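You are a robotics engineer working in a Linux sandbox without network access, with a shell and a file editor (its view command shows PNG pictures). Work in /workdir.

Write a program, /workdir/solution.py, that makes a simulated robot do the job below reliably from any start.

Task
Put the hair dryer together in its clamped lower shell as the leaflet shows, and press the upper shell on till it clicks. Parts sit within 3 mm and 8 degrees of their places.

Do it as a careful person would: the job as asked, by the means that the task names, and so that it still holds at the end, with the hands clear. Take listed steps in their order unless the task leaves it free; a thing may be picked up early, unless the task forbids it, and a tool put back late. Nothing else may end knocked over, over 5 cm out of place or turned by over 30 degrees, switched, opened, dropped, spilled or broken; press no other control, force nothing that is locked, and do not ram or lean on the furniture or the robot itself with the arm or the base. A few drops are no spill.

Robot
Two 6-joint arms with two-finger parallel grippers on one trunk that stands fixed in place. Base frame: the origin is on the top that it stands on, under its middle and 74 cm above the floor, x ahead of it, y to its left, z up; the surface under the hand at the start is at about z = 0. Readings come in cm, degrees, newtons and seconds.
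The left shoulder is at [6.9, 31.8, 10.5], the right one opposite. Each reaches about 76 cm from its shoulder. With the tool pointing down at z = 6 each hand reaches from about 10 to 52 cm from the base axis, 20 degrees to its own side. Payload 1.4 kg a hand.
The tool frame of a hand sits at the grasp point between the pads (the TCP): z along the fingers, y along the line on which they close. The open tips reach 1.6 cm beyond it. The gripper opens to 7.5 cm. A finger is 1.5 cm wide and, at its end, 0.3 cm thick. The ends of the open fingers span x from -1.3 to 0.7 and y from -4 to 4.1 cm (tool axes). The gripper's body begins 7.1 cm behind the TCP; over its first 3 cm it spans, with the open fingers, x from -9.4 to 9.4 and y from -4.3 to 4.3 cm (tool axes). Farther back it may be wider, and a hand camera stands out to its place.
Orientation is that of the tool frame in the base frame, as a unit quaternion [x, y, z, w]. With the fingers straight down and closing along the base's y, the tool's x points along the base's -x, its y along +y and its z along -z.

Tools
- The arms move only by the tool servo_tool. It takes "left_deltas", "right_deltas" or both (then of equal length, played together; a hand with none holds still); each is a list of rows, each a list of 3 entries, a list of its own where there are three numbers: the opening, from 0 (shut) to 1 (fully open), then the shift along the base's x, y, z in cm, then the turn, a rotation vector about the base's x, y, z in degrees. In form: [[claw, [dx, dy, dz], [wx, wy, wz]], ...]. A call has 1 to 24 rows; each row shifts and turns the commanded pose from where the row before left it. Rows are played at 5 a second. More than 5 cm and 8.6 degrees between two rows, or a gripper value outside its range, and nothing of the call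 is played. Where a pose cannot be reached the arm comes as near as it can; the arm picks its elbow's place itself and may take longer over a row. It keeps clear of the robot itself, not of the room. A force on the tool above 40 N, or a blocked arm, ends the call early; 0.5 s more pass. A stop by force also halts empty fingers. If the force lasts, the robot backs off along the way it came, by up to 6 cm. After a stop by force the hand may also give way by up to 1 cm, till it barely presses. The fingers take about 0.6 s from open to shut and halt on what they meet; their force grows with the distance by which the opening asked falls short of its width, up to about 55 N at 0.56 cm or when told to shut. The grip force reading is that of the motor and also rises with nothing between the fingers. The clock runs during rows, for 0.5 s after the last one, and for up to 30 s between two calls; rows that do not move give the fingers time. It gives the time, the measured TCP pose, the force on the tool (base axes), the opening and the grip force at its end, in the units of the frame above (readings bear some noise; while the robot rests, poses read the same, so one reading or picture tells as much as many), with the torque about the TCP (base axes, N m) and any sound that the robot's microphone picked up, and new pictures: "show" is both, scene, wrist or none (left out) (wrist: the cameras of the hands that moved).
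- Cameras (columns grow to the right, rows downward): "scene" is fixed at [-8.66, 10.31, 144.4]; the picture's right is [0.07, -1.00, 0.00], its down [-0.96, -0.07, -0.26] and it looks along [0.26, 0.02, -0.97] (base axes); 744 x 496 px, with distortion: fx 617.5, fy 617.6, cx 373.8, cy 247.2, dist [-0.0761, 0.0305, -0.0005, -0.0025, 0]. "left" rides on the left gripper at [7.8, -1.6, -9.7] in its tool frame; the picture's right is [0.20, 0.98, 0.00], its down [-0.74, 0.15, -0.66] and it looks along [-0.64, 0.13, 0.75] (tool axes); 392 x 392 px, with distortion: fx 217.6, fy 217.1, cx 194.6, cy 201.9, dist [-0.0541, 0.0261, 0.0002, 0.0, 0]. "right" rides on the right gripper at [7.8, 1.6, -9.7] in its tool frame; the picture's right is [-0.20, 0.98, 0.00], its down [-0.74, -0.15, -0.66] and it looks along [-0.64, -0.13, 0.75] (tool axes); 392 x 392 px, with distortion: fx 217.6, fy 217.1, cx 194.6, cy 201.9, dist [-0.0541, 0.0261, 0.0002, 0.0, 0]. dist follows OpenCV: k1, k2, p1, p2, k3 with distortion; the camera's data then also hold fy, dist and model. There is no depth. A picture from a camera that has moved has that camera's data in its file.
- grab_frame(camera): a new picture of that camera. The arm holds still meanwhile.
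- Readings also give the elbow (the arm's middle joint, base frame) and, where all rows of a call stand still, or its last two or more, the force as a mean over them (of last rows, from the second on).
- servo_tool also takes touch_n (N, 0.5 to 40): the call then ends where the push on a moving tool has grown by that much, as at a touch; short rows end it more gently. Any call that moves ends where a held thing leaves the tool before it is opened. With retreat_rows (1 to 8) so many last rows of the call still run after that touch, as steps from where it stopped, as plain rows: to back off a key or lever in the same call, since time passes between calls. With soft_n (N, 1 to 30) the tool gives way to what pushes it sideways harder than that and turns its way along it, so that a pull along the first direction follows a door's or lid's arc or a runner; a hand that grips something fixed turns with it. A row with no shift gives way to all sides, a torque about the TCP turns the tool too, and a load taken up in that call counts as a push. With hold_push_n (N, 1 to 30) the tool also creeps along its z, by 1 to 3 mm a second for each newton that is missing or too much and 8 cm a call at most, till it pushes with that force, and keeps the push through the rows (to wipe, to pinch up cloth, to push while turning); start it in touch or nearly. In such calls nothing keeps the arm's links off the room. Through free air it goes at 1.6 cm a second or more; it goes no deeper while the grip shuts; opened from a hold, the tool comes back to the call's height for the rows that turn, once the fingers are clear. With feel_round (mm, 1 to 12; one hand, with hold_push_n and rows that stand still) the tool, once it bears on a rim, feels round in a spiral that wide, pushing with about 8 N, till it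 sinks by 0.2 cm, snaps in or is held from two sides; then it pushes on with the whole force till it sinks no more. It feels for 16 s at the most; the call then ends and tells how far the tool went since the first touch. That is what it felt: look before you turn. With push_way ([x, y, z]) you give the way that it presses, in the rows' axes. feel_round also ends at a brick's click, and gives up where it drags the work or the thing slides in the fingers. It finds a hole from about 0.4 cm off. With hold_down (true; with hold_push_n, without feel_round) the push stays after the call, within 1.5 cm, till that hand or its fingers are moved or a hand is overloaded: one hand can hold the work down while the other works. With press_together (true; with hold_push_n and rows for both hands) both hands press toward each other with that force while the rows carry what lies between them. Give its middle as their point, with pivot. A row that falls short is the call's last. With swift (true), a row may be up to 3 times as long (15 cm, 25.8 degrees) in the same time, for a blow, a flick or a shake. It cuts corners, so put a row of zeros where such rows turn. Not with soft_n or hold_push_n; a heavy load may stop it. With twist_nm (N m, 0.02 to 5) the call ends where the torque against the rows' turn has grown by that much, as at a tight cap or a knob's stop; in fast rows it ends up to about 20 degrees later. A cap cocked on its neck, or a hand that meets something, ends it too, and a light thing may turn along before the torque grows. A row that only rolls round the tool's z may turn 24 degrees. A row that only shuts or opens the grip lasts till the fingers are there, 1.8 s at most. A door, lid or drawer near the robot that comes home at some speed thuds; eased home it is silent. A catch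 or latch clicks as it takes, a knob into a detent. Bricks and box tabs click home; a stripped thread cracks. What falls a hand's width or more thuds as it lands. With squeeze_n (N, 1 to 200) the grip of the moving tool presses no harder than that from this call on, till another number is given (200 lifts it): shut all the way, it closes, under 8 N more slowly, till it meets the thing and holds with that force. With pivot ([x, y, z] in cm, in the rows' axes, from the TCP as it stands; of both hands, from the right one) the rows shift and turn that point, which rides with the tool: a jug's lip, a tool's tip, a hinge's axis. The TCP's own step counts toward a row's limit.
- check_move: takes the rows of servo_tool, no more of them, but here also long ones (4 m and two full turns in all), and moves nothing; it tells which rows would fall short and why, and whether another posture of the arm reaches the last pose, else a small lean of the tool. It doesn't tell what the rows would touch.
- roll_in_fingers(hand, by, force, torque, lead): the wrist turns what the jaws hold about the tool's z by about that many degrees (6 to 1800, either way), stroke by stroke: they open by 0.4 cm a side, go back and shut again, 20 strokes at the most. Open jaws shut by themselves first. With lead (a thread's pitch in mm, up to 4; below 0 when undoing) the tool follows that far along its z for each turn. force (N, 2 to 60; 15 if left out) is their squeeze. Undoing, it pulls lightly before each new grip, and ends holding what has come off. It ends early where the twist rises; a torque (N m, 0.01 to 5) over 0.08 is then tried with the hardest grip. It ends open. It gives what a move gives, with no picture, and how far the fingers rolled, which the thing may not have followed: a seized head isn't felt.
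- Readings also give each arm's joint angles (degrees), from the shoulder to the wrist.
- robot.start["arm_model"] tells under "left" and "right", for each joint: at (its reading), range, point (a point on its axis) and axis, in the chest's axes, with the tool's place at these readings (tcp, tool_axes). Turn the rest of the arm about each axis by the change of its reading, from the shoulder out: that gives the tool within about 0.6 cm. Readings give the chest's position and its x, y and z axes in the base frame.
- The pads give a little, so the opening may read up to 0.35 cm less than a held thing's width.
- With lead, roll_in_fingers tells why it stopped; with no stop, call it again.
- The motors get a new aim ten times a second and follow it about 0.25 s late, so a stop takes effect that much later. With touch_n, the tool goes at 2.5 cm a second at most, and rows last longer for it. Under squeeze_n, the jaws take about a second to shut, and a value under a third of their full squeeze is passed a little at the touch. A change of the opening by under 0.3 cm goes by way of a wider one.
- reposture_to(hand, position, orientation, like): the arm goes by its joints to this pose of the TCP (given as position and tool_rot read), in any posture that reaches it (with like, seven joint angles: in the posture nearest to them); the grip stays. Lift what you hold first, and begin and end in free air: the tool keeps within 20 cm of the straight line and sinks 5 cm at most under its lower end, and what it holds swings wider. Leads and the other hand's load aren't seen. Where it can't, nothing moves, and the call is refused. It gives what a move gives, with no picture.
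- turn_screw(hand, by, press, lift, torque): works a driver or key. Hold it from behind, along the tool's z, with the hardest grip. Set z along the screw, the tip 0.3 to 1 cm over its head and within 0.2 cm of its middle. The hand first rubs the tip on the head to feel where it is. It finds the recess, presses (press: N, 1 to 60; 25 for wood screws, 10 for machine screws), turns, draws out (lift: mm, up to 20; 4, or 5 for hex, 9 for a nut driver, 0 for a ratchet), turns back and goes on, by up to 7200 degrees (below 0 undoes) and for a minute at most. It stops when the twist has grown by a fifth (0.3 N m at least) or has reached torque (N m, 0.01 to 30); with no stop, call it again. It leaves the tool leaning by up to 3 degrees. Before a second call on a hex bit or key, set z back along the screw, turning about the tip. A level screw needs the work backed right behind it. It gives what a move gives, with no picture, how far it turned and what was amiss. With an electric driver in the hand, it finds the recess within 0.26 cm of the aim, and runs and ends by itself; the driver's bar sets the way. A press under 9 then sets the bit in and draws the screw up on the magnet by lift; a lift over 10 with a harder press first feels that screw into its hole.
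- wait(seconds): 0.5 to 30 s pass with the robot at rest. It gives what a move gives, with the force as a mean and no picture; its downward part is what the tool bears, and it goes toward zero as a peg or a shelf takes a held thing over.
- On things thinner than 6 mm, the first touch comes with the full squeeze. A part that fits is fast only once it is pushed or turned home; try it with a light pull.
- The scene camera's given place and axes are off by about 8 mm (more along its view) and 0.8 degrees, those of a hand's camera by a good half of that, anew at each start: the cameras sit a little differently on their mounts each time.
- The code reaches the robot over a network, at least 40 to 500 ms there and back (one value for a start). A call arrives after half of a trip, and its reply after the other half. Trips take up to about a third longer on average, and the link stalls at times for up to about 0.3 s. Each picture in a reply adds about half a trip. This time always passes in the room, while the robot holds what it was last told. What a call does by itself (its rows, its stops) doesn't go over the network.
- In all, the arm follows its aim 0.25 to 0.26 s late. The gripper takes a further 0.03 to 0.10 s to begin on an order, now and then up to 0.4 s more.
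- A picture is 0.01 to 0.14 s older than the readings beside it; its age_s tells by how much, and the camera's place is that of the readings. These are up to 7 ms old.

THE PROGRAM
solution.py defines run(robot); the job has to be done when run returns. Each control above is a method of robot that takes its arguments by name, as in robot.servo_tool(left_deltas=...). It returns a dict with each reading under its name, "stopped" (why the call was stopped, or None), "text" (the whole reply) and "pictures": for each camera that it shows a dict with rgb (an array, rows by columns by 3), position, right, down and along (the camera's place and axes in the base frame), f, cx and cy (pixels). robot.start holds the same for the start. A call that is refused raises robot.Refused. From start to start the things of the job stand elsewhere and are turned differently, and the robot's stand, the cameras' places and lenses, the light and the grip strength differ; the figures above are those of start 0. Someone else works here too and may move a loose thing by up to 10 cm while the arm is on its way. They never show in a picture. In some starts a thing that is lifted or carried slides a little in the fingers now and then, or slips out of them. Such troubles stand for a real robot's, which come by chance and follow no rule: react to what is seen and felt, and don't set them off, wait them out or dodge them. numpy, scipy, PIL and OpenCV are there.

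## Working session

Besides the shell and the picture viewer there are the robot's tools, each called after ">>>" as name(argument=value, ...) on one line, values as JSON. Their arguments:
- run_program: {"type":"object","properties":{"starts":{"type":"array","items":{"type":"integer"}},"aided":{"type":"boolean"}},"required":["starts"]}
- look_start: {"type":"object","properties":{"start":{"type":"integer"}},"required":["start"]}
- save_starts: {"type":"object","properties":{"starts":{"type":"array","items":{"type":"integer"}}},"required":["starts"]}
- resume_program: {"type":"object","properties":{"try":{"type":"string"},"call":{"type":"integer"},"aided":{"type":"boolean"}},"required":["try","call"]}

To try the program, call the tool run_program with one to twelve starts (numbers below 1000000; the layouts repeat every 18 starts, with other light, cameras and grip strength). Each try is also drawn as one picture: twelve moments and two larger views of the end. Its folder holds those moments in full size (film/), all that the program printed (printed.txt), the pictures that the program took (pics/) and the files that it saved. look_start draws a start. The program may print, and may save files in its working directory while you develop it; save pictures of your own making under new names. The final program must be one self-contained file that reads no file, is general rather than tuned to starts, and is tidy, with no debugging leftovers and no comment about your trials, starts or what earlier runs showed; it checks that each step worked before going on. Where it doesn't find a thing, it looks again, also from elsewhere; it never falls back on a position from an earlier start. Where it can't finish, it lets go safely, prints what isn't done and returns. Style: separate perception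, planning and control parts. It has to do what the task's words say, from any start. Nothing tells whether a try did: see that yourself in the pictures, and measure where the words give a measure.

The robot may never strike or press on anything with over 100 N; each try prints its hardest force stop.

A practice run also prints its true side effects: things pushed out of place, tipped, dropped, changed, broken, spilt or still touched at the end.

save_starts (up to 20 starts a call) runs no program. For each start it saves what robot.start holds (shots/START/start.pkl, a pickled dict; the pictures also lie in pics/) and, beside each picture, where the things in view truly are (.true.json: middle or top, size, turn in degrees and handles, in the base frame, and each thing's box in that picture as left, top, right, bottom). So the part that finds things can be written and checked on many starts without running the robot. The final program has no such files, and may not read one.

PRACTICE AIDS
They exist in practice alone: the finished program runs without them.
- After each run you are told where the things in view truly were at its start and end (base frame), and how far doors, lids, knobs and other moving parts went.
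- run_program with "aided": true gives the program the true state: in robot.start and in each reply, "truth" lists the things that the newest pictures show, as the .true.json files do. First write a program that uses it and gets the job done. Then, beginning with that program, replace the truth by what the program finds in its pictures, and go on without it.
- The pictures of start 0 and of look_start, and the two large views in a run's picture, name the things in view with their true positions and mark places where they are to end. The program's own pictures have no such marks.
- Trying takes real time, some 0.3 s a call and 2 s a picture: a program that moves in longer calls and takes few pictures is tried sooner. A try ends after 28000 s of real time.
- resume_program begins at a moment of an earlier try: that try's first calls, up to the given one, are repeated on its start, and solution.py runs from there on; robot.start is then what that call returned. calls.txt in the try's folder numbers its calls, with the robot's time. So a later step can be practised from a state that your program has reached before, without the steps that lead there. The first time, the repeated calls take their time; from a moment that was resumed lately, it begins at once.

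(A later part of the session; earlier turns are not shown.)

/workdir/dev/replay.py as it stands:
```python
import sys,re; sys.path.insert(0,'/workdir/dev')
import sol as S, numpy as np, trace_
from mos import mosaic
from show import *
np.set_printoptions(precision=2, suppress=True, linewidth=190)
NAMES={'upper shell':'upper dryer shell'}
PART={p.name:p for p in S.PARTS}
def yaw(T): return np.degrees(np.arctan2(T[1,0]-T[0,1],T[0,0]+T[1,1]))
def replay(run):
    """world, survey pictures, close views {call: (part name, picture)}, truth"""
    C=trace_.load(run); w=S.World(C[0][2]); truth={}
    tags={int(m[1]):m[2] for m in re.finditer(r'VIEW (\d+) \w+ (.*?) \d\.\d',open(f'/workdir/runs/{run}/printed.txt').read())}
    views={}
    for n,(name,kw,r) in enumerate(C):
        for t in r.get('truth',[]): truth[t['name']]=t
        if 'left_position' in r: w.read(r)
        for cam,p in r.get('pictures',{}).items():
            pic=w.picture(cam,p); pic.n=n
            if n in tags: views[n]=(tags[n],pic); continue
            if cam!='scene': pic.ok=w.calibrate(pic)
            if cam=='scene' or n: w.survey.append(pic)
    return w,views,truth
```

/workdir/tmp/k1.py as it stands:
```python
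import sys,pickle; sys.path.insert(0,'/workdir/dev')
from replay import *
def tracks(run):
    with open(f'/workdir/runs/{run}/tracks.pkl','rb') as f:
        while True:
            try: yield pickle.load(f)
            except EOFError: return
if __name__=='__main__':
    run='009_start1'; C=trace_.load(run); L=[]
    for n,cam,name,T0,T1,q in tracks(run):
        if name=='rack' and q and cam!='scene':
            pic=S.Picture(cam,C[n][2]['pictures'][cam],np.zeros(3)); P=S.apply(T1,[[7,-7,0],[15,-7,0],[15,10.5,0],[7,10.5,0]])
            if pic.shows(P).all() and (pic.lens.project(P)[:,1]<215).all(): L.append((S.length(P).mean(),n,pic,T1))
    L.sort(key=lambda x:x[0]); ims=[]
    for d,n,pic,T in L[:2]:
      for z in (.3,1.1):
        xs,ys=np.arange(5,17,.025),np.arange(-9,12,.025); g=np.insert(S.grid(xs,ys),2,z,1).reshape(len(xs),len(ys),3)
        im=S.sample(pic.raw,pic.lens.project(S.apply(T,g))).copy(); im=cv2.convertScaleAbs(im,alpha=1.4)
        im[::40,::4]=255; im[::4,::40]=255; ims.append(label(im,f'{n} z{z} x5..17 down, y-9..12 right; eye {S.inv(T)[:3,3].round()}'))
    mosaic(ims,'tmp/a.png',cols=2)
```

```bash
cd /workdir && cat src/50_planning.py src/60_arm.py
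```

```text
# ======================================================================================================================
# Planning
# ======================================================================================================================

PARK = np.array([0., -30, 0, -35, 0, 0])
CRUISE = 9.        # no loose part is that tall
UNKNOWN = 27.5     # nor is the leaflet
HOVER = 3.5
ROOM = 2.5         # degrees that are kept from the joints' limits


def other_hand(hand):
    return HANDS[hand == HANDS[0]]


def subdivided(hand, corners, step):
    """Postures along a broken line in joint space, `step` cm or 2.6 times as many degrees apart at the most."""
    path = [corners[0]]
    for a, b in zip(corners, corners[1:]):
        poses = tool_pose(hand, np.linspace(a, b, 9))
        moves = difference(poses[:-1], poses[1:])
        size = max(8 * length(moves[:, :3]).max(), 8 * length(moves[:, 3:]).max() / 2.6, abs(b - a).max() / 3.5)
        path += list(np.linspace(a, b, int(np.ceil(size / step)) + 1)[1:])


class Space:
    """The room that one arm has, with what it holds."""
    MARGIN = .7    # kept by all but the fingers and their load

    def __init__(self, world, hand, opening=None, but=(), loaded=True, other=None):
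        self.world, self.hand, self.blocks = world, hand, world.blocks(but)
        self.opening = world.opening[hand] if opening is None else opening
        self.other = world.balls(other_hand(hand)) if other is None else robot_balls(other_hand(hand), other, FULL_OPENING)
        self.floor = 0 if LEAFLET in world.known else UNKNOWN
        part = world.held(hand) if loaded else None
        self.load = [np.insert(apply(world.belief.local(part.name), thinned(part.mesh.points, 80)), 3, .05, 1)] if part else []

    def measure(self, q, opening=None):
        """For each posture, the least gap to anything and the height of the hand's lowest point."""
        centres, radii = robot_balls(self.hand, q, self.opening if opening is None else opening, self.load)
        radii = radii + self.MARGIN * (np.arange(len(radii)) <= ARM_BALL_COUNT + len(PALM_BALLS))
        upper, wrist = len(LINK_BALLS[0]) + len(LINK_BALLS[1]), ARM_BALL_COUNT
        lowest = (centres[:, upper:, 2] - radii[upper:]).min(1)
        gaps = [lowest - self.floor, (self.world.wall_distance(centres[:, upper - 2:]) - radii[upper - 2:]).min(1) + 2]

        points, sizes = centres[:, upper - 3:], radii[upper - 3:]
        low, high = points.min((0, 1)) - 9, points.max((0, 1)) + 9
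        for block in self.blocks:
            if length(block.T[:3, 3] - np.clip(block.T[:3, 3], low, high)) < length(block.half):
                gaps.append((block.distance(points) - sizes).min(1))
        gaps.append((length(centres[:, wrist:, None] - centres[:, None, :upper + 2])
                     - radii[wrist:, None] - radii[:upper + 2]).min((1, 2)) + self.MARGIN)
        near = length(self.other[0] - np.clip(self.other[0], low, high)) < self.other[1]
        if near.any():
            gaps.append((length(points[:, :, None] - self.other[0][near]) - sizes[:, None] - self.other[1][near]).min((1, 2)) - 1)
        return np.min(gaps, 0), lowest

    def gaps(self, q, opening=None):
        return np.concatenate([self.measure(q[k:k + 64], opening)[0] for k in range(0, len(q), 64)])

    def way_out(self, q):
        """Postures that take the hand straight up from q, leaning where that is needed to reach."""
        (gap,), (lowest,) = self.measure(q[None])
        T, heights = tool_pose(self.hand, q), np.arange(0, min(CRUISE + 1.5 - lowest, 12), .7)
        best, merit = q[None], -np.inf
        if len(heights) < 2 or self.floor:
            return best
        outward = -rz(q[0])[:3, 1]
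        for lean, axis in [(0, outward)] + [(lean, axis) for lean in (12, 24, 36) for axis in (T[:3, 1], -T[:3, 1], outward)]:
            steps = np.c_[0 * heights, 0 * heights, heights, np.outer(lean * np.clip((heights - 1) / 8, 0, 1), axis)]
            path = joint_angles(self.hand, stepped(T, steps))
            path = path[:np.argmin(np.r_[joint_room(path) > min(ROOM, joint_room(q)) - .5, False])]
            gaps, lows = self.measure(path) if len(path) else ([], [])
            count = np.argmin(np.r_[np.greater(gaps, min(gap, .4) - .15), False])
            if count and min(lows[count - 1], CRUISE) + min(gaps[count - 1], 1.5) - lean / 30 > merit:
                best, merit = path[:count], min(lows[count - 1], CRUISE) + min(gaps[count - 1], 1.5) - lean / 30
            if merit > CRUISE:
                break
        return best

    def allows(self, corners):
        """Whether a way keeps its distance. Near its ends it may be as close and as low as they are."""
        path = subdivided(self.hand, corners, 1.5)
        gaps, lows = self.measure(path)
        steps = np.arange(len(path))
        need_gap = np.minimum(1.5, np.minimum(gaps[0] + .1 * steps, gaps[-1] + .1 * steps[::-1]) - .3)
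        need_low = np.minimum(CRUISE, np.minimum(lows[0] + .3 * steps, lows[-1] + .3 * steps[::-1]) - 1.5)
        return (gaps >= need_gap).all() and (lows >= need_low).all()

    def path(self, start, goal):
        """Postures from start to goal, one for each row of a move, or None."""
        ends = tool_pose(self.hand, np.array([start, goal]))
        if length(ends[0, :3, 3] - ends[1, :3, 3]) < 10 and abs(goal - start).max() < 40 and self.allows([start, goal]):
            return subdivided(self.hand, [start, goal], 1.5)
        out, back = self.way_out(start), self.way_out(goal)[::-1]
        a, b = out[-1], back[0]

        def drawn_in(q, share):
            return q + share * (PARK - q) * [0, 1, 1, 1, 1, 0]
        shares = sorted(grid(*[(0, .12, .3, .6, 1)] * 2).tolist(), key=sum)
        ways = [[a, drawn_in(a, first), drawn_in(b, second), b] for first, second in shares]
        for _ in range(120):
            p, r = (drawn_in(q, self.world.rng.uniform()) + self.world.rng.normal(0, [15, 10, 10, 10, 10, 30]) for q in (a, b))
            ways += [[a, p, r, b]] * bool(joint_room(np.array([p, r])).min() > ROOM)
        way = next(filter(self.allows, ways), None)
        if way is None:
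            return None
        return np.vstack([out[:-1:2], subdivided(self.hand, way, 2.4 if self.load else 3.), back[:0:-2][::-1]])


def camera_poses(world, hand, q):
    return tool_pose(hand, q) @ world.belief.local((hand, 'mount'))


def survey_views(world, hand, count):
    """Postures whose pictures add most to the top view."""
    q = world.rng.uniform([-95, -50, -40, -75, -50, -115], [95, 35, 60, 15, 50, 115], (2500, 6))
    q[:, 3] -= q[:, 1] + q[:, 2]
    q = q[(joint_room(q) > ROOM) & (tool_pose(hand, q)[:, 2, 3] > 14)]
    cells = TopView.CELLS[::10, ::10].reshape(-1, 2)
    wanted = (world.wall_distance(cells) > -3 - 20 * (LEAFLET not in world.known)) & (cells[:, 0] > 0)
    wanted &= length(cells - BASE[hand][:2]) < np.minimum(length(cells - BASE[other_hand(hand)][:2]) + 15, 75)
    seen = world.overview.layer(0)[1][::10, ::10].ravel()[wanted]
    cameras = camera_poses(world, hand, q)
    P = apply(inv(cameras), np.insert(cells[wanted], 2, 0, 1))
    x, y = np.moveaxis(P[..., :2] / np.maximum(P[..., 2:], .1), -1, 0)
    worth = ((abs(x) < .8) & (y > -.85) & (y < -.05)) * np.clip(215 * cameras[:, 2:3, 3] / np.square(P).sum(-1), 0, 6) ** 2
    space, views = Space(world, hand, other=PARK), []
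    for _ in range(count):
        gains = np.log((seen + worth + 5) / (seen + 5)).sum(1)
        order = np.argsort(-gains)[:300]
        free = order[space.gaps(q[order]) > 2.5]
        if len(free):
            views.append(q[free[0]])
            seen = seen + worth[free[0]]
    return sorted(views, key=lambda view: view[0])


def close_view(world, hand, target, radius, but=(), avoid=()):
    """Cost and posture of a good look at a target, from another side than the places to avoid; or None."""
    count, rng = 3000, world.rng
    azimuth = np.degrees(np.arctan2(*(target - BASE[hand])[1::-1]))
    swing, pitch, side, roll, far = rng.uniform([-30, -70, -40, -115, 1], [30, 15, 40, 115, 2], (count, 5)).T
    rays = unit(np.c_[rng.uniform([-.3, -.55], [.3, -.2], (count, 2)), np.ones(count)]) * ((18 + radius) * far)[:, None]
    T = rz(azimuth + swing) @ ry(pitch) @ rx(side) @ rz(roll) @ DOWN
    T[:, :3, 3] = target - (T[:, :3, :3] @ apply(world.belief.local((hand, 'mount')), rays)[..., None])[..., 0]
    q = joint_angles(hand, T)
    q, far = q[joint_room(q) > ROOM], far[joint_room(q) > ROOM]
    eyes = camera_poses(world, hand, q)[:, :3, 3]
    sight = unit(eyes - target)
    cost = 2 * far + 6 * (sight[:, 2] - .88) ** 2 + abs(q - world.belief.joints(hand)).sum(1) / 400 + abs(q[:, 5]) / 300
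    for place in avoid:
        cost += 3 * np.exp(-np.square(sight - unit(place - target)).sum(1) / .3)
    order = np.argsort(cost)[:128]
    if not len(order):
        return None
    gaps, lows = Space(world, hand, other=PARK).measure(q[order])
    lines = target + np.linspace(.08, .9, 25)[:, None] * (eyes[order] - target)[:, None]
    hidden = np.min([block.distance(lines).min(1) for block in world.blocks(but)], 0) < .4
    cost = cost[order] + 4 * hidden + np.where((gaps > 2) & (lows > CRUISE - 1), 0, np.inf)
    return (cost.min(), q[order[cost.argmin()]]) if np.isfinite(cost.min()) else None


@dataclass(eq=False)
class Grip:
    T: np.ndarray    # the tool's pose in the part's frame
    width: float
    cost: float
    slack: float = 0.    # 1 for a grip that is already taken: it may come nearer to the limits


def grips_of(part):
    """All grips that touch a part with the pads alone."""
    grips = []
    for pinch in part.pinches:
        balls = np.vstack([PALM_BALLS, *CAMERA_BALL.values(), finger_balls(pinch.width + .3)])
        for (rank, standoff), side, tilt in product(enumerate(pinch.standoffs), (0, 180), range(-130, 131, 10)):
            T = shift(*pinch.middle) @ rz(side + 90 * (pinch.axis == 'x')) @ ry(tilt) @ shift(z=standoff + TIP) @ DOWN
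            if min((block.distance(apply(T, balls[:, :3])) - balls[:, 3]).min() for block in part.blocks) > 0:
                grips.append(Grip(T, pinch.width, pinch.cost + .1 * rank))
    return grips


def seats_of(part):
    """The poses in the dryer that are right for a part, and what each costs."""
    ways = grid((0, 180) if part.reversible else (0,), np.arange(-180, 180, 10) if part.round else (0,))
    return part.seat @ rz(ways[:, 0]) @ ry(ways[:, 1]), abs(ways[:, 1]) / 100


def table_places(world, part):
    """Poses in which a part can be put down clear of everything, and what each costs."""
    cells = np.insert(TopView.CELLS, 2, .3, -1)
    taken = world.wall_distance(cells) < 4
    for block in world.blocks(but=[part]):
        taken |= block.distance(np.insert(TopView.CELLS, 2, min(block.T[2, 3], 5), -1)) < .3
    clear, bare = distance_transform_edt(~taken, TopView.CELL), world.overview.share('table')
    spots = grid(np.arange(10, 68, 5), np.arange(-55, 66, 5), np.arange(0, 180 if part.reversible else 360, 30))
    rest = part.rests[0]
    places = shift(spots[:, 0], spots[:, 1]) @ rz(spots[:, 2]) @ shift(*-part.mesh.middle[:2]) @ rest
    outline = apply(places, thinned(part.mesh.points, 40))[..., :2]
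    at = tuple(np.moveaxis(np.clip((outline - TopView.CELLS[0, 0]) / TopView.CELL, 0, np.subtract(taken.shape, 1)), -1, 0).astype(int))
    free = clear[at].min(1)
    cost = np.exp(-free / 3) + 1.5 * (1 - bare[at].mean(1))
    return places[free > 1.5], cost[free > 1.5]


class Router:
    """Finds the best chain of grips that takes a part to its seat. Between two grips the part is put down."""
    PUT_DOWN = 2.

    def __init__(self, world, part):
        self.world, self.part, self.grips = world, part, grips_of(part)
        seats, seat_costs = seats_of(part)
        spots, spot_costs = table_places(world, part)
        self.seat_count, self.seats = len(seats), seats
        self.places = np.concatenate([world.pose(LOWER_SHELL) @ seats, spots, [world.pose(part)]])
        self.place_costs = np.r_[seat_costs, spot_costs + self.PUT_DOWN, np.inf]
        self.spaces = {hand: Space(world, hand, but=[part], loaded=False, other=PARK) for hand in HANDS}
        self.errors = {hand: world.belief.joints(hand) - world.belief.posture[hand].q for hand in HANDS}
        holder = world.holder(part)
        self.moves = [(hand, grip) for hand in HANDS for grip in self.grips]
        if holder:
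            self.moves.append((holder, Grip(inv(world.belief.local(part.name)), world.widths[holder], 0., 1.)))
        self.costs = np.array([self.reach_costs(*move) for move in self.moves])
        self.checked = np.zeros(self.costs.shape, bool)

    def postures(self, hand, grip, places):
        """Joint angles at the grip and above it."""
        T = self.places[places] @ grip.T
        return joint_angles(hand, np.array([T, shift(z=HOVER) @ T]))

    def reach_costs(self, hand, grip):
        costs = np.full(len(self.places), np.inf)
        lean = 180 - tilt_of(self.places @ grip.T)
        places = np.flatnonzero((lean < 65) & (length(self.places[:, :3, 3] - BASE[hand]) < 85))
        q = self.postures(hand, grip, places)
        room = np.minimum(joint_room(q), joint_room(q - self.errors[hand])).min(0) + 2.5 * grip.slack
        cost = grip.cost + .6 * (lean[places] / 40) ** 2 + np.exp(-np.maximum(room - ROOM, 0) / 4)
        costs[places] = np.where(room > ROOM + 1, cost, np.inf)
        return costs

    def check(self, move, places):
        """Strike out those of the places at which a move's hand would touch something. Tells if there was news."""
        places = places[~self.checked[move, places] & np.isfinite(self.costs[move, places])]
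        if len(places):
            hand, grip = self.moves[move]
            q = self.postures(hand, grip, places)
            gaps = self.spaces[hand].gaps(q.reshape(-1, 6), min(grip.width + .5, FULL_OPENING)).reshape(2, -1).min(0)
            gaps += .25 * grip.slack
            self.costs[move, places] += np.where(gaps > 0, .5 * np.exp(-np.maximum(gaps, 0) / .15), np.inf)
            self.checked[move, places] = True
        return len(places) > 0

    def chain(self):
        """Total cost, and the (move, from, to) of each step of the cheapest chain as far as it has been checked."""
        onward = np.where(np.arange(len(self.places)) < self.seat_count, 0, np.inf)
        fresh = 2 * len(self.grips)
        stages = []
        for _ in range(4):
            totals = self.costs + self.place_costs + onward
            targets, carried = totals.argmin(1), totals.min(1)
            picks = (self.costs + carried[:, None])[:fresh]
            stages.append((targets, picks.argmin(0)))
            onward = np.r_[np.zeros(self.seat_count), picks.min(0)[self.seat_count:]]
        held = len(self.moves) > fresh
        steps, place = [], len(self.places) - 1
        for targets, picks in stages[::-1]:
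            move = fresh if held and not steps else picks[place]
            steps.append((move, None if move == fresh else place, targets[move]))
            place = targets[move]
            if place < self.seat_count:
                break
        return carried[fresh] if held else onward[-1], steps

    def next_step(self):
        """Hand, grip, the pose to take the part to and whether that is a seat (then in the dryer's frame); or None."""
        for _ in range(400):
            cost, steps = self.chain()
            if not np.isfinite(cost):
                return None
            news = False
            for move, origin, target in steps:
                rivals = np.argsort(self.costs[move] + self.place_costs)[:12]
                news |= self.check(move, np.unique([target, *([] if origin is None else [origin])]))
                if news:
                    self.check(move, rivals)
            if not news:
                move, _, target = steps[0]
                seated = target < self.seat_count
                return *self.moves[move], self.seats[target] if seated else self.places[target], seated
        return None


# ======================================================================================================================
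# Control: one arm
# ======================================================================================================================

class Setback(Exception):
    """A step did not work out. The job goes on from how things stand."""


def line(start, goal, step):
    """Poses along a straight line, without its start."""
    move = difference(start, goal)
    count = int(max(length(move[:3]) / step, length(move[3:]) / (3 * step))) + 1
    return list(stepped(start, np.outer(np.arange(1, count + 1) / count, move)))


class Arm:
    """Moves a hand to true poses. The bias is what the command needs on top to overcome sag and friction."""
    BIAS_LIMIT = np.array([1., 1., 1.4, 3., 3., 3.])

    def __init__(self, robot, world, hand):
        self.robot, self.world, self.hand = robot, world, hand
        self.command, self.bias = read_pose(robot.start, hand), np.zeros(6)
        self.claw, self.reply = min(world.opening[hand] / FULL_OPENING, 1.), robot.start

    @property
    def tool(self):
        return self.world.belief.tool(self.hand)

    def command_for(self, T):
        q = self.world.belief.readings_for(self.hand, T)
        if joint_room(q) < -2:
            raise Setback(f'the {self.hand} hand cannot reach there')
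        return stepped(tool_pose(self.hand, q), self.bias)

    def send(self, commands, **options):
        """Play commanded poses. Steps that are too long for one row are split."""
        poses = [self.command]
        for command in commands:
            move = difference(poses[-1], command)
            poses += line(poses[-1], command, 2.5) if length(move[:3]) > 4.8 or length(move[3:]) > 8.4 else [command]
        for first in range(0, len(poses) - 1, 24):
            part = np.array(poses[first:first + 25])
            rows = [[self.claw, step[:3].tolist(), step[3:].tolist()] for step in difference(part[:-1], part[1:])]
            self.reply = self.robot.servo_tool(**{f'{self.hand}_deltas': rows}, show='none', **options)
            self.world.read(self.reply)
            self.command = part[-1]
            if self.reply['stopped'] or 'out of reach' in self.reply['text']:
                self.command, self.bias = read_pose(self.reply, self.hand), np.zeros(6)
                raise Setback(self.reply['stopped'] or f'the {self.hand} hand fell short')

    def set_opening(self, opening, **options):
        self.claw = float(np.clip(opening / FULL_OPENING, 0, 1))
        self.send([self.command] * 2, **options)

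    def look(self):
        return self.world.picture(self.hand, self.robot.grab_frame(camera=self.hand)['pictures'][self.hand])

    def travel(self, q, opening=None):
        """Go to a posture by a clear path. An empty hand takes on a new opening on the way."""
        widest = max(self.world.opening[self.hand], opening or 0)
        path = Space(self.world, self.hand, widest).path(self.world.belief.joints(self.hand), q)
        if path is None:
            raise Setback(f'no clear path for the {self.hand} hand')
        if opening is not None:
            self.claw = min(opening / FULL_OPENING, 1.)
        commands = []
        for T in tool_pose(self.hand, path[1:]):
            self.bias *= .8
            commands.append(self.command_for(T))
        self.send(commands + commands[-1:])

    def glide(self, goal, step=.7):
        """Go to a pose in a straight line."""
        self.send([self.command_for(T) for T in line(self.tool, goal, step)])

    def correct(self, goal, axes=1.):
        """Add to the bias from what is missing to the goal."""
        self.bias = np.clip(self.bias + .6 * axes * difference(self.tool, goal), -self.BIAS_LIMIT, self.BIAS_LIMIT)

    def lower(self, goal, step, overdrive):
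        """Go straight down toward a pose until something holds the hand up. Gives the height that is left."""
        aim = height = self.tool[2, 3] - goal[2, 3]
        lag = 0.
        while height - aim < lag + overdrive and aim > -1.5:
            aim -= step
            self.correct(goal, np.array([1, 1, 0, 1, 1, 1]))
            self.send([self.command_for(shift(z=aim) @ goal)])
            before, height = height, self.tool[2, 3] - goal[2, 3]
            if before - height > .7 * step:
                lag = height - aim
        return height

    def settle(self, goal, sideways, upward=.15, turn=1., tries=8):
        """Go to a pose and work off the remaining error."""
        self.glide(goal)
        for _ in range(tries):
            error = difference(self.tool, goal)
            if length(error[:2]) < sideways and abs(error[2]) < upward and length(error[3:]) < turn:
                break
            self.correct(goal)
            self.send([self.command_for(goal)])
```

```bash
cd /workdir && cat src/70_job.py; cat dev/drivers.py | sed -n '/^def job/,$p'; cat dev/trace_.py; cat dev/ed.py
```

```text
# ======================================================================================================================
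# Control: the job
# ======================================================================================================================

class Assembly:
    TRIES = 14                                   # steps that one part may take
    SQUEEZE = 35.
    MOVED = [1.5, 1.5, .1, 1, 1, 12]             # what may have happened to a part on the table ...
    SLIPPED = [.4, .03, .4, .7, 8, .7]           # ... and in the fingers

    def __init__(self, robot):
        self.robot, self.world = robot, World(robot.start)
        self.arms = {hand: Arm(robot, self.world, hand) for hand in HANDS}
        self.fitted, self.inspected = [], None

    # ---- looking

    def park(self, hand):
        if abs(self.world.belief.joints(hand) - PARK).max() > 5:
            self.arms[hand].travel(PARK)

    def arm(self, hand):
        """An arm to work with, once the other is out of its way."""
        self.park(other_hand(hand))
        return self.arms[hand]

    def scene(self):
        return self.world.picture('scene', self.robot.grab_frame(camera='scene')['pictures']['scene'])

    def look(self, arm):
        """A picture from a hand, which also tells anew where the arm is against the fixture and the rack."""
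        picture = arm.look()
        for thing in (LOWER_SHELL, RACK):
            if thing in self.world.known and self.world.best_pictures([picture], thing, self.world.pose(thing)):
                self.world.track(picture, thing)
        return picture

    def prepare(self):
        """Find how the cameras sit on the hands, raise the arms and find the workplace."""
        world = self.world
        world.survey.append(world.picture('scene', self.robot.start['pictures']['scene']))
        world.map_room()
        for hand in HANDS:
            world.calibrate(world.picture(hand, self.robot.start['pictures'][hand]))
        for hand in HANDS:
            self.park(hand)
        world.survey.append(self.scene())
        world.study_survey()
        for _ in range(3):
            self.survey()
            if all(thing in world.known for thing in (LOWER_SHELL, RACK, LEAFLET)):
                break
        if LOWER_SHELL not in world.known:
            raise Setback('the lower shell was not found')
        self.take_stock(world.survey[::-1][:-1])

    def survey(self, count=3):
        """Look over the table with both hands."""
        world, pictures = self.world, []
        for hand in HANDS:
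            for k, q in enumerate(survey_views(world, hand, count)):
                with suppress(Setback):
                    self.arm(hand).travel(q, (5., 2.6)[k % 2])
                    pictures.append(self.arms[hand].look())
                    world.calibrate(pictures[-1])
                    for thing in (LOWER_SHELL, RACK, LEAFLET):
                        if thing in world.known and world.best_pictures(pictures[-1:], thing, world.pose(thing)):
                            world.track(pictures[-1], thing)
        world.survey += pictures
        world.study_survey()
        return pictures

    def take_stock(self, pictures):
        """Look for the parts whose places are not known, those that are plainest to see first."""
        for part in sorted(PARTS, key=lambda part: (part is not UPPER_SHELL, -part.clarity)):
            if part not in self.world.known and part not in self.fitted:
                self.world.recognise(part, pictures)

    def close_look(self, place, thing, earlier=()):
        """A picture of a place from near by, from another side than the earlier ones."""
        eyes = [picture.pose[:3, 3] for picture in earlier]
        views = [(*view, hand) for hand in HANDS if (view := close_view(self.world, hand, place, thing.mesh.radius, [thing], eyes))]
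        if not views:
            raise Setback(f'no way to look at the {thing.name}')
        _, q, hand = min(views, key=lambda view: view[0] + 2 * bool(earlier and view[2] != earlier[0].camera))
        self.arm(hand).travel(q, FULL_OPENING)
        return self.look(self.arms[hand])

    def inspect(self, part, place):
        """Find out how a part lies near that place, from two sides or three."""
        pictures = [self.close_look(place, part)]
        for enough in (World.GOOD, World.SURE, World.GOOD + .1):
            quality = self.world.recognise(part, pictures, place)
            if len(pictures) > 1 and (quality > enough or not quality) or len(pictures) == 3:
                return quality > enough
            place = part.middle(self.world.pose(part)) if quality else place
            pictures.append(self.close_look(place, part, pictures))

    def find(self, part):
        """Make sure of a loose part: where it was seen last, then wherever new pictures suggest."""
        world = self.world
        if part in world.known and self.inspect(part, part.middle(world.pose(part))):
            return
        for thorough in (False, True):
            world.forget(part)
            pictures = self.survey() if thorough else []
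            for hand in HANDS:
                self.park(hand)
            pictures.append(self.scene())
            seen = [part.middle(world.pose(part))] if world.recognise(part, pictures) else []
            for place in seen or world.candidates(part, pictures)[:1 + 2 * thorough]:
                if self.inspect(part, place):
                    return
        world.forget(part)
        raise Setback(f'the {part.name} was not found')

    # ---- handling

    def above(self, hand, T):
        q = joint_angles(hand, shift(z=HOVER) @ T)
        if joint_room(q) < 0:
            raise Setback(f'the {hand} hand cannot reach there')
        return q

    def pick(self, arm, part, grip):
        world, hand = self.world, arm.hand
        planned = world.pose(part) @ grip.T
        way = joint_angles(hand, shift(z=np.array([0, 1, 2, HOVER])) @ planned)
        openings = np.minimum(grip.width + np.array([2.2, 1.5, 1., .7]), FULL_OPENING)
        space = Space(world, hand, but=[part])
        opening = next((opening for opening in openings if space.gaps(way, opening).min() > .15), openings[-1])
        arm.travel(self.above(hand, planned), opening)
        for height, leeway in ((HOVER, self.MOVED), (1.6, None)):
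            arm.settle(shift(z=height) @ world.pose(part) @ grip.T, .05 * height + .05)
            fit = world.track(self.look(arm), part, leeway)
            change = difference(planned, world.pose(part) @ grip.T)
            if leeway and not fit or length(change[:3]) > 2.5 or length(change[3:]) > 15:
                raise Setback(f'the {part.name} is not where it was')
        goal = world.pose(part) @ grip.T
        arm.settle(goal, .08, .1)
        arm.set_opening(0, squeeze_n=self.SQUEEZE)
        world.widths[hand] = grip.width
        if not self.holds(arm):
            self.let_go(arm, opening)
            raise Setback(f'the fingers closed to {world.opening[hand]:.1f} cm on the {part.name}')
        off = untwist(inv(arm.tool) @ world.pose(part) @ grip.T) * [1, 0, 1, 0, 1, 0]
        world.put(part, twist(off) @ inv(grip.T), [.1, .03, .1, .5, 2, .5], hand)
        arm.glide(shift(z=HOVER) @ arm.tool, .5)
        self.check_hold(arm, part)

    def holds(self, arm):
        return -.36 < self.world.opening[arm.hand] - self.world.widths[arm.hand] < .3 and self.world.opening[arm.hand] > .1

    def check_hold(self, arm, part):
        """See that a part is still in the fingers, and how."""
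        if not self.holds(arm):
            raise Setback(f'the {part.name} slipped out')
        self.world.track(self.look(arm), part, self.SLIPPED)

    def let_go(self, arm, opening):
        """Stop pressing, open the fingers and draw them straight up."""
        arm.send([arm.command_for(arm.tool)])
        part = self.world.held(arm.hand)
        if part:
            self.world.belief.hand_over(part.name, None)
        arm.set_opening(opening)
        arm.glide(shift(z=HOVER) @ arm.tool, .5)

    def put_down(self, arm, part, place):
        world = self.world
        z, _ = world.support(part.middle(place)[:2], 1.)
        goal = shift(z=z) @ place @ inv(world.belief.local(part.name))
        arm.travel(self.above(arm.hand, goal))
        self.check_hold(arm, part)
        goal = shift(z=z) @ place @ inv(world.belief.local(part.name))
        arm.settle(shift(z=.8) @ goal, .2)
        arm.lower(goal, .25, .4)
        self.let_go(arm, world.widths[arm.hand] + 1.2)
        world.belief.loosen(part.name, [.2, .2, .2, 3, 3, 3])
        self.inspected = part if world.track(self.look(arm), part, self.MOVED) else None

    def insert(self, arm, part, seat):
        world = self.world

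        def goal():
            return world.pose(LOWER_SHELL) @ seat @ inv(world.belief.local(part.name))
        arm.travel(self.above(arm.hand, goal()))
        self.check_hold(arm, part)
        for attempt in range(5):
            for sideways in (.1, .04):
                arm.settle(shift(z=part.entry + .4) @ goal(), sideways, .15, .6)
                if sideways > .05:
                    self.check_hold(arm, part)
            if arm.lower(goal(), .25, .5) < .25:
                break
            world.belief.loosen(part.name, np.multiply(self.SLIPPED, .25))
        else:
            raise Setback(f'the {part.name} did not go in')
        self.let_go(arm, world.widths[arm.hand] + .5)
        world.belief.loosen(part.name, [.1, .1, .1, 2, 2, 2])
        self.inspected = None
        if not (world.track(self.look(arm), part, [.4, .4, .4, 8, 8, 8]) and self.in_place(part)):
            raise Setback(f'the {part.name} does not sit right')

    def in_place(self, part):
        distance, angle = part.misfit(self.world.in_dryer(part))
        return distance < .28 and angle < 7

    # ---- the job

    def step(self, part):
        """Take a part one step nearer to its place. Tells whether it is there."""
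        world = self.world
        if not world.holder(part) and self.inspected is not part:
            self.find(part)
            if self.in_place(part):
                return True
        self.inspected = None
        plan = Router(world, part).next_step()
        if plan is None:
            raise Setback(f'no grip takes the {part.name} to its place')
        hand, grip, target, seated = plan
        if not world.holder(part):
            self.pick(self.arm(hand), part, grip)
        elif seated:
            self.insert(self.arm(hand), part, target)
            return True
        else:
            self.put_down(self.arm(hand), part, target)
        return False

    def recover(self):
        """After a setback, see what the hands still hold."""
        for arm in self.arms.values():
            part = self.world.held(arm.hand)
            if part and not self.holds(arm):
                self.world.belief.hand_over(part.name, None)

    def fit(self, part):
        for _ in range(self.TRIES):
            try:
                if self.step(part):
                    self.fitted.append(part)
                    return
            except Setback as setback:
                print(f'{part.name}: {setback}')
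                self.recover()
        raise Setback(f'the {part.name} could not be fitted')
def job(S, tap, arg):
    log=instrument(S,tap); job=S.Assembly(tap); job.prepare()
    for k in arg or range(11):
        try: job.fit(S.PARTS[k])
        except S.Setback as e:
            print('GAVE UP',e)
            if any(job.world.held(h) for h in S.HANDS): break
    print('fitted',[p.name[:6] for p in job.fitted])
    for h in S.HANDS: job.park(h)
"""dev wrapper: logs calls, pictures and world snapshots; drivers"""
import pickle, time, copy, os, traceback, numpy as np, sys
np.set_printoptions(precision=2, suppress=True, linewidth=190)
class Tap:
    def __init__(s, robot):
        s._r, s.start, s.Refused, s.n, s.f, s.truth, s.last = robot, robot.start, robot.Refused, 0, open('calls.pkl', 'wb'), {}, robot.start
        s.note('start', {}, robot.start)
    def note(s, name, kw, r):
        for t in r.get('truth', []): s.truth[t['name']] = t
        pickle.dump((name, kw, r), s.f); s.f.flush(); s.last = r
    def __getattr__(s, name):
        def call(**kw):
            r = getattr(s._r, name)(**kw); s.n += 1; s.note(name, kw, r)
            if r.get('stopped'): print('   [%d] STOPPED' % s.n, r['stopped'])
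            for k in r:
                if 'sound' in k or 'heard' in k: print('   [%d] SOUND' % s.n, k, r[k])
            return r
        return call
def drive(S, robot, name, arg):
    import importlib, drivers
    tap = Tap(robot); t = time.process_time()
    try: getattr(drivers, name)(S, tap, arg)
    except Exception: traceback.print_exc(file=sys.stdout)
    import resource
    print('calls', tap.n, 'cpu %.0f s' % (time.process_time() - t), 'robot time', tap.last.get('t'), 'MB', resource.getrusage(0).ru_maxrss // 1024)
def load(run):
    out = []
    with open(f'/workdir/runs/{run}/calls.pkl', 'rb') as f:
        while True:
            try: out.append(pickle.load(f))
            except EOFError: return out
def sub(f,*pairs):
    s=open(f).read()
    for a,b in pairs:
        assert s.count(a)==1,(f,a,s.count(a)); s=s.replace(a,b)
    open(f,'w').write(s)
def between(f,a,b,new):
    s=open(f).read(); i=s.index(a); j=s.index(b,i) if b else len(s); open(f,'w').write(s[:i]+new+s[j:])
```

```bash
cd /workdir && sed -n '1,/^def job/p' dev/drivers.py | tail -90; cat dev/tv.py; cat tmp/b2.py; ls runs; ls shots | tr '\n' ' '
```

```text
import numpy as np, pickle, time, functools
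NAMES={'upper shell':'upper dryer shell'}
def instrument(S, tap):
    f=open('log.txt','w'); tr=open('tracks.pkl','wb'); st={'goal':None}
    def log(*a): print('[%d]'%tap.n,*a,file=f,flush=True)
    def wrap(cls,name):
        def deco(fn):
            old=getattr(cls,name); setattr(cls,name,lambda self,*a,**k: fn(old,self,*a,**k))
        return deco
    def yaw(T): return np.degrees(np.arctan2(T[1,0]-T[0,1],T[0,0]+T[1,1]))
    def vs(w,th):
        t=tap.truth.get(NAMES.get(th.name,th.name))
        if th not in w.known or th not in S.PARTS: return ''
        T=w.pose(th); s='at %s y%.0f'%(th.middle(T),yaw(T))
        if t: s+=' err %s y%.0f (t%s)'%(th.middle(T)-t['centre'],(yaw(T)-t['yaw']-90+90)%180-90,t['tilt'])
        if w.holder(th): s+=' loc %s'%(S.untwist(w.belief.local(th.name)@S.inv(st.get('L',np.eye(4))))*[1,1,1,57.3,57.3,57.3])
        return s
    @wrap(S.World,'picture')
    def _(old,w,cam,data): p=old(w,cam,data); p.n=tap.n; return p
    @wrap(S.World,'track')
    def _(old,w,p,th,*a,**k):
        with w.at(p): T0=w.relation(p,th)(w.belief.x)
        fit=old(w,p,th,*a,**k)
        with w.at(p): T1=w.relation(p,th)(w.belief.x)
        pickle.dump((p.n,p.camera,th.name,T0,T1,fit and fit.quality),tr); tr.flush()
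        d=S.difference(p.pose@T0,p.pose@T1)
        log('  track',p.n,th.name,'q%.2f c%.2f e%.2f n%d d%s'%(fit.quality,fit.colours,fit.edges,fit.size,d) if fit else 'FAIL',vs(w,th)); return fit
    @wrap(S.World,'recognise')
    def _(old,w,th,pics,*a):
        t=time.process_time(); q=old(w,th,pics,*a); log('recognise',th.name,[p.n for p in pics],'q%.2f'%q,vs(w,th),'%.0fs'%(time.process_time()-t))
        for p in pics[-3:] if a else []:
            if q:
                with w.at(p): T1=w.relation(p,th)(w.belief.x)
                pickle.dump((p.n,p.camera,th.name,T1,T1,q),tr)
        return q
    @wrap(S.Router,'next_step')
    def _(old,r):
        out=old(r); cost,steps=r.chain()
        log('ROUTE',r.part.name,'NONE' if out is None else ' > '.join('%s lean%.0f w%.1f to %s'%(r.moves[m][0],180-S.tilt_of(r.places[t]@r.moves[m][1].T),r.moves[m][1].width,r.places[t][:2,3].round()) for m,o,t in steps)+' %.1f'%cost); return out
    @wrap(S.Arm,'send')
    def _(old,arm,*a,**k):
        try: return old(arm,*a,**k)
        finally:
            if st['goal'] is not None: log('     ',st['what'],S.difference(st['goal'],arm.tool),'F',np.round(arm.reply[arm.hand+'_force'],1),'o',arm.reply[arm.hand+'_opening'])
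    for name in ('settle','lower'):
        @wrap(S.Arm,name)
        def _(old,arm,goal,*a,name=name,**k):
            st['goal'],st['what']=goal,name
            try: return old(arm,goal,*a,**k)
            finally: st['goal']=None
    @wrap(S.Arm,'set_opening')
    def _(old,arm,o,**k): old(arm,o,**k); log('opening',arm.hand,'%.2f ->'%o,arm.reply[arm.hand+'_opening'],'grip',arm.reply[arm.hand+'_grasp_force'])
    for name in ('pick','put_down','insert','find','press','recover','survey'):
        if hasattr(S.Assembly,name):
            @wrap(S.Assembly,name)
            def _(old,job,*a,name=name,**k):
                if name=='pick': st['L']=S.inv(a[2].T)
                log(name.upper(),*[getattr(x,'name',getattr(x,'hand','')) for x in a],'t',tap.last.get('t'))
                try: return old(job,*a,**k)
                except S.Setback as e: log('SETBACK',e); raise
    @wrap(S.Assembly,'in_place')
    def _(old,job,part):
        ok=old(job,part); T=job.world.in_dryer(part)
        if S.length(T[:3,3]-part.seat[:3,3])<3: log('IN PLACE?',part.name,ok,T[:3,3]-part.seat[:3,3],np.round(part.misfit(T),2),'truth',tap.truth.get(NAMES.get(part.name,part.name)))
        return ok
    return log
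def job(S, tap, arg):
# tv.py RUN FIRST LAST [name filter]: overlays of the tracked things
import sys,pickle; sys.path.insert(0,'/workdir/dev')
from replay import *
run,a,b=sys.argv[1],int(sys.argv[2]),int(sys.argv[3]); flt=sys.argv[4] if len(sys.argv)>4 else ''; zoom=len(sys.argv)>5
C=trace_.load(run); TH={t.name:t for t in S.PARTS+[S.RACK,S.LEAFLET,S.LOWER_SHELL]}; by={}
with open(f'/workdir/runs/{run}/tracks.pkl','rb') as f:
    while True:
        try: n,cam,name,T0,T1,q=pickle.load(f)
        except EOFError: break
        if a<=n<=b: by.setdefault((n,cam),{})[name]=(T1,q)
ims=[]
for n in range(a,min(b+1,len(C))):
  for cam,data in C[n][2].get('pictures',{}).items():
    d=by.get((n,cam),{}); sel=[k for k in d if flt in k]
    if flt and not sel: continue
    pic=S.Picture(cam,data,np.zeros(3)); pic.pose=np.eye(4); bodies=[(TH[k].mesh,T) for k,(T,q) in d.items()]
    if zoom:
        th=TH[sel[0]]; P=th.middle(d[sel[0]][0]); r=min(190,pic.lens.focal[0]*max(th.mesh.radius,2.6)/P[2]*1.3); im=overlay(S,pic,bodies,int(np.ceil(200/r)),crop=(pic.lens.project(P),r))
        im=cv2.resize(im,(400,400),interpolation=cv2.INTER_AREA)
    else: im=cv2.resize(overlay(S,pic,bodies,1),(480,480) if cam!='scene' else (480,320))
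    ims.append(label(im,f'{n} '+' '.join('%s:%s'%(k[:5],'%.2f'%q if q else 'X') for k,(T,q) in d.items())))
mosaic(ims[:20],'/workdir/tmp/a.png',cols=min(4,len(ims)))
import sys,pickle,time,inspect; sys.path.insert(0,'dev'); sys.path.insert(0,'tmp')
from replay import *
from sol import *
from k1 import tracks
def frame(xs,ys,top,w=.25): return loft([rectangle((xs[0]+d,xs[1]-d),(ys[0]+d,ys[1]-d),z) for d,z in ((w,TRAY_Z),(w,top),(0,top),(0,TRAY_Z))],'blue',True)
def make(x0=-5.5,x1=16.3,y0=-8.03,y1=10.5,hx=10.5,hy=-3.5,ha=2.47,hb=3.03,hz=1.7,fx=11.5,fy=5.9,fa=3.27,fb=2.35,fz=2.6,z1=2.1,z2=2.97,t=.59):
    b=[((x0,x1),(y0,y1),(0,TRAY_Z)),(around(2.47,-1),around(t,-5),(TRAY_Z,z1)),*((around(3.27),around(t,y),(TRAY_Z,z2)) for y in (0,5))]
    return Mesh([box(*l,'blue') for l in b]+[frame(around(ha,hx),around(hb,hy),hz),frame(around(fa,fx),around(fb,fy),fz)]+[s for p in DISC_PARTS for s in moved(DISCS[p.name][0],*p.mesh.solids)])
F=pickle.load(open('tmp/fits.pkl','rb')); TH={t.name:t for t in S.PARTS+[S.RACK,S.LEAFLET,S.LOWER_SHELL]}
def others(oth): return [(TH[m].mesh if isinstance(m,str) else m,X) for m,X in oth if m not in DISCS]
for starts in eval(sys.argv[1]):
    p={k:v.default for k,v in inspect.signature(make).parameters.items()}; m=make(**p); D=[]; rng=np.random.default_rng(0)
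    for s,pic,T,sp,f,oth in sorted([x for x in F['rack'] if x[0] in starts],key=lambda x:-x[4].size)[:12]:
        o=others(oth); sp=covariance(T,[.3,.3,.3,1,1,1]); g=fit_edges(pic,m,o,f.T,f.T,sp,(5,4,3,2,1.5,1.5))
        if g: D.append((pic,g.T,sp,o))
    def score(p):
        m=make(**p); v=[]
        for pic,T,sp,o in D:
            g=fit_edges(pic,m,o,T,T,sp,(2,1.5)); ol=Outline(pic,m,g.T,o,1.1,2500); goal,nrm,trust,due=ol.match(g.T,3)
            miss=((goal-ol.place(g.T)[0])*nrm).sum(1); v.append((trust*(np.exp(-miss**2/.6)+.3*np.exp(-miss**2/6))).sum()/due.sum())
        return np.mean(v)
    best=score(p); print(starts,len(D),'start %.3f'%best)
    for step in (.15,.05):
        for k in p:
            for sg in (1,-1):
                mv=0
                while True:
                    q=dict(p); q[k]+=sg*step; v=score(q)
                    if v>best+.0005: best,p,mv=v,q,1
                    else: break
                if mv: break
    print('  %.3f'%best,' '.join('%s=%.2f'%x for x in p.items()),flush=True)
002_start1
003_start4
004_start10
005_start2
005_start3
007_start23
007_start4
008_start0
008_start11
008_start13
008_start15
008_start3
008_start5
008_start8
008_start9
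009_start1
009_start12
0 1 10 11 12 13 14 15 16 17 18 19 2 20 21 22 23 27 3 4 5 6 7 8 9 
```

View /workdir/start0/pics/000_scene.png

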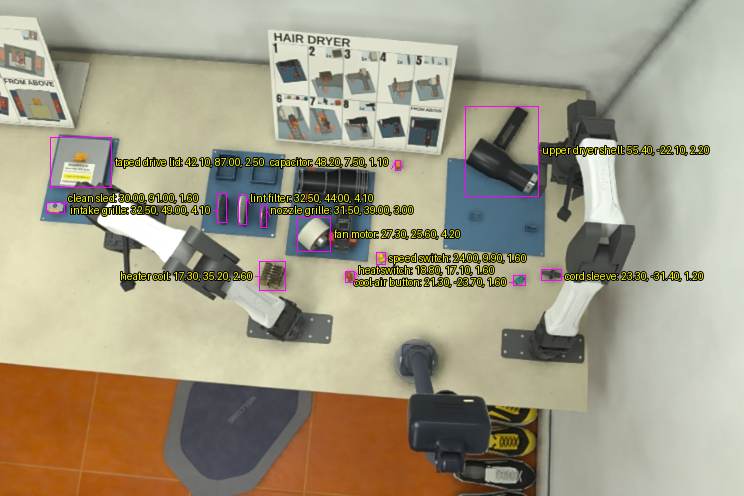

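```bash
cd /workdir && cat dev/replay.py && cat tmp/collect.py && cat tmp/s6.py && cat tmp/r1.py && cat tmp/k1.py | head -30
```

```text
import sys,re; sys.path.insert(0,'/workdir/dev')
import sol as S, numpy as np, trace_
from mos import mosaic
from show import *
np.set_printoptions(precision=2, suppress=True, linewidth=190)
NAMES={'upper shell':'upper dryer shell'}
PART={p.name:p for p in S.PARTS}
def yaw(T): return np.degrees(np.arctan2(T[1,0]-T[0,1],T[0,0]+T[1,1]))
def replay(run):
    """world, survey pictures, close views {call: (part name, picture)}, truth"""
    C=trace_.load(run); w=S.World(C[0][2]); truth={}
    tags={int(m[1]):m[2] for m in re.finditer(r'VIEW (\d+) \w+ (.*?) \d\.\d',open(f'/workdir/runs/{run}/printed.txt').read())}
    views={}
    for n,(name,kw,r) in enumerate(C):
        for t in r.get('truth',[]): truth[t['name']]=t
        if 'left_position' in r: w.read(r)
        for cam,p in r.get('pictures',{}).items():
            pic=w.picture(cam,p); pic.n=n
            if n in tags: views[n]=(tags[n],pic); continue
            if cam!='scene': pic.ok=w.calibrate(pic)
            if cam=='scene' or n: w.survey.append(pic)
    return w,views,truth
import sys,time,pickle; sys.path.insert(0,'dev')
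from replay import *
out={}
for s in (0,3,5,8,9,11,13,15):
    w,views,truth=replay(f'008_start{s}'); w.locate_fixed(S.LOWER_SHELL)
    for p in w.survey: w.track(p,S.LOWER_SHELL)
    for th,name in [(p,NAMES.get(p.name,p.name)) for p in S.PARTS]+[(S.RACK,'lint filter'),(S.LEAFLET,'leaflet')]:
        if name not in truth: continue
        t=truth[name]; R=S.rz(t['yaw']+90); T=S.shift(*(t['centre']-S.apply(R,th.mesh.middle)))@R
        if th is S.RACK: T=S.shift(*t['centre'][:2])@R
        if th is S.LEAFLET: T=S.shift(*t['centre'][:2])@R@S.shift(-9.65)
        w.put(th,T,[.1,.1,.05,.5,.5,1] if th is not S.LEAFLET else [.3,.3,.05,.2,.2,1])
    pics=w.survey+[p for _,p in views.values()]
    for rep in range(2):
      for p in pics:
        for th in [S.RACK,S.UPPER_SHELL]+S.PARTS[5:10]+S.PARTS[:5]+[S.LOWER_SHELL,S.LEAFLET]:
            if th not in w.known or rep==0 and th in S.PARTS[:5]+[S.LEAFLET]: continue
            with w.at(p):
                rel=w.relation(p,th); T,sp=w.belief.predict(rel); P=S.apply(T,S.thinned(th.mesh.points,50))
                if p.shows(P).mean()<.3: continue
                f=w.fit(p,th,T,sp)
                if rep==0:
                    if f and f.quality>.65 and f.size>30: w.belief.absorb(rel,f.T,f.information,f.pull)
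                elif f and f.size>15:
                    oth=[(next((x.name for x in w.known if x.mesh is m),('grip',p.camera,7.5)),X) if m is not p.gripper else (m,X) for m,X in w.beside(p,th,T)]
                    out.setdefault(th.name,[]).append((s,p,T,sp,f,oth))
    for p in pics: p.__dict__.pop('paints',None); p.cover=p.cover.astype(np.float16)
for k,v in out.items(): print(k,len(v),'col',np.percentile([x[4].colours for x in v],[10,50,90]),'edge',np.percentile([x[4].edges for x in v],[10,50,90]))
pickle.dump(out,open('tmp/fits.pkl','wb'))
import sys,time; sys.path.insert(0,'dev')
from replay import *
for s in sys.argv[1:]:
    w,views,truth=replay(f'008_start{s}'); w.study_survey()
    for p in w.survey:
        for th in (S.LOWER_SHELL,S.RACK,S.LEAFLET):
            if th in w.known and w.best_pictures([p],th,w.pose(th)): w.track(p,th)
    w.study_survey(); out=s
    for part in [S.UPPER_SHELL]+S.PARTS[5:9]+S.PARTS[:2]+S.PARTS[9:10]:
        t=truth.get(NAMES.get(part.name,part.name)); per=180 if part.reversible else 360
        def rep(q):
            if not q: return 'NONE'
            T=w.pose(part); return 'q%.2f e%.1f y%.0f'%(q,S.length((part.middle(T)-t['centre'])[:2]),(yaw(T)-t['yaw']-90+per/2)%per-per/2)
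        top=w.top_view(w.survey); cells=np.insert(S.TopView.CELLS,2,.3,-1)
        m=top.matches(part,part.rests[0],w.inland>2,3)
        q=w.recognise(part,w.survey[::-1][:-1]); a=rep(q)
        close=[p for n,p in views.values() if n==part.name]
        b=rep(w.recognise(part,close,np.array(t['centre']))) if close else '-'
        if part in S.PARTS[:2] or 'NONE' in a+b or float(a.split()[1][1:])>2.5 or q<.8: print(s,part.name[:6],'|',a,'|',b,len(close),'|',' '.join('%.2f(%.0f)'%(sc,S.length((part.middle(T)-t['centre'])[:2])) for sc,T in m))
# router on all layouts, from the truth
import sys,time,pickle; sys.path.insert(0,'dev'); sys.path.insert(0,'tmp')
from replay import *
from fake import truth
def world(s):
    st=pickle.load(open(f'shots/{s}/start.pkl','rb')); d=truth(s); w=S.World(st); w.survey.append(w.picture('scene',st['pictures']['scene']))
    t=d['nozzle grille']; R=S.rz(t['yaw']+90); F=S.shift(*t['centre'][:2])@R@S.shift(9.3,-19.6); w.put(S.LOWER_SHELL,F,[.1]*6)
    w.put(S.RACK,S.shift(*d['lint filter']['centre'][:2])@R,[.1]*6)
    t=d.get('leaflet'); w.put(S.LEAFLET,S.shift(*t['centre'][:2])@S.rz(t['yaw']+90)@S.shift(-9.65) if t else F@S.shift(11,-2),[.1]*6)
    for p in S.PARTS:
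        t=d.get(NAMES.get(p.name,p.name))
        if t: R=S.rz(t['yaw']+90); w.put(p,S.shift(*(t['centre']-p.middle(R)))@R,[.1]*6)
    w.map_room(); c=np.array([(-35,-48),(73,-48),(73,100),(-35,100)]) if s%18!=9 else np.array([(-50,-40),(105,-40),(105,47),(-50,47)]); w.walls=S.ConvexHull(c).equations
    return w
if __name__=='__main__':
  for s in map(int,sys.argv[1:]):
    w=world(s); out=[]; t0=time.time()
    for p in S.PARTS:
        if p not in w.known: out.append('?'); continue
        r=S.Router(w,p); step=r.next_step(); cost,steps=r.chain()
        out.append(p.name[:4]+':'+('NONE' if step is None else '>'.join(r.moves[m][0][0].upper()+'%.0f'%(180-S.tilt_of(r.places[t]@r.moves[m][1].T)) for m,o,t in steps)+'(%.1f)'%cost))
        w.put(p,w.pose(S.LOWER_SHELL)@p.seat,[.1]*6)
    print(s,' '.join(out),'%.0fs'%(time.time()-t0),flush=True)
import sys,pickle; sys.path.insert(0,'/workdir/dev')
from replay import *
def tracks(run):
    with open(f'/workdir/runs/{run}/tracks.pkl','rb') as f:
        while True:
            try: yield pickle.load(f)
            except EOFError: return
if __name__=='__main__':
    run='009_start1'; C=trace_.load(run); L=[]
    for n,cam,name,T0,T1,q in tracks(run):
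        if name=='rack' and q and cam!='scene':
            pic=S.Picture(cam,C[n][2]['pictures'][cam],np.zeros(3)); P=S.apply(T1,[[7,-7,0],[15,-7,0],[15,10.5,0],[7,10.5,0]])
            if pic.shows(P).all() and (pic.lens.project(P)[:,1]<215).all(): L.append((S.length(P).mean(),n,pic,T1))
    L.sort(key=lambda x:x[0]); ims=[]
    for d,n,pic,T in L[:2]:
      for z in (.3,1.1):
        xs,ys=np.arange(5,17,.025),np.arange(-9,12,.025); g=np.insert(S.grid(xs,ys),2,z,1).reshape(len(xs),len(ys),3)
        im=S.sample(pic.raw,pic.lens.project(S.apply(T,g))).copy(); im=cv2.convertScaleAbs(im,alpha=1.4)
        im[::40,::4]=255; im[::4,::40]=255; ims.append(label(im,f'{n} z{z} x5..17 down, y-9..12 right; eye {S.inv(T)[:3,3].round()}'))
    mosaic(ims,'tmp/a.png',cols=2)
```

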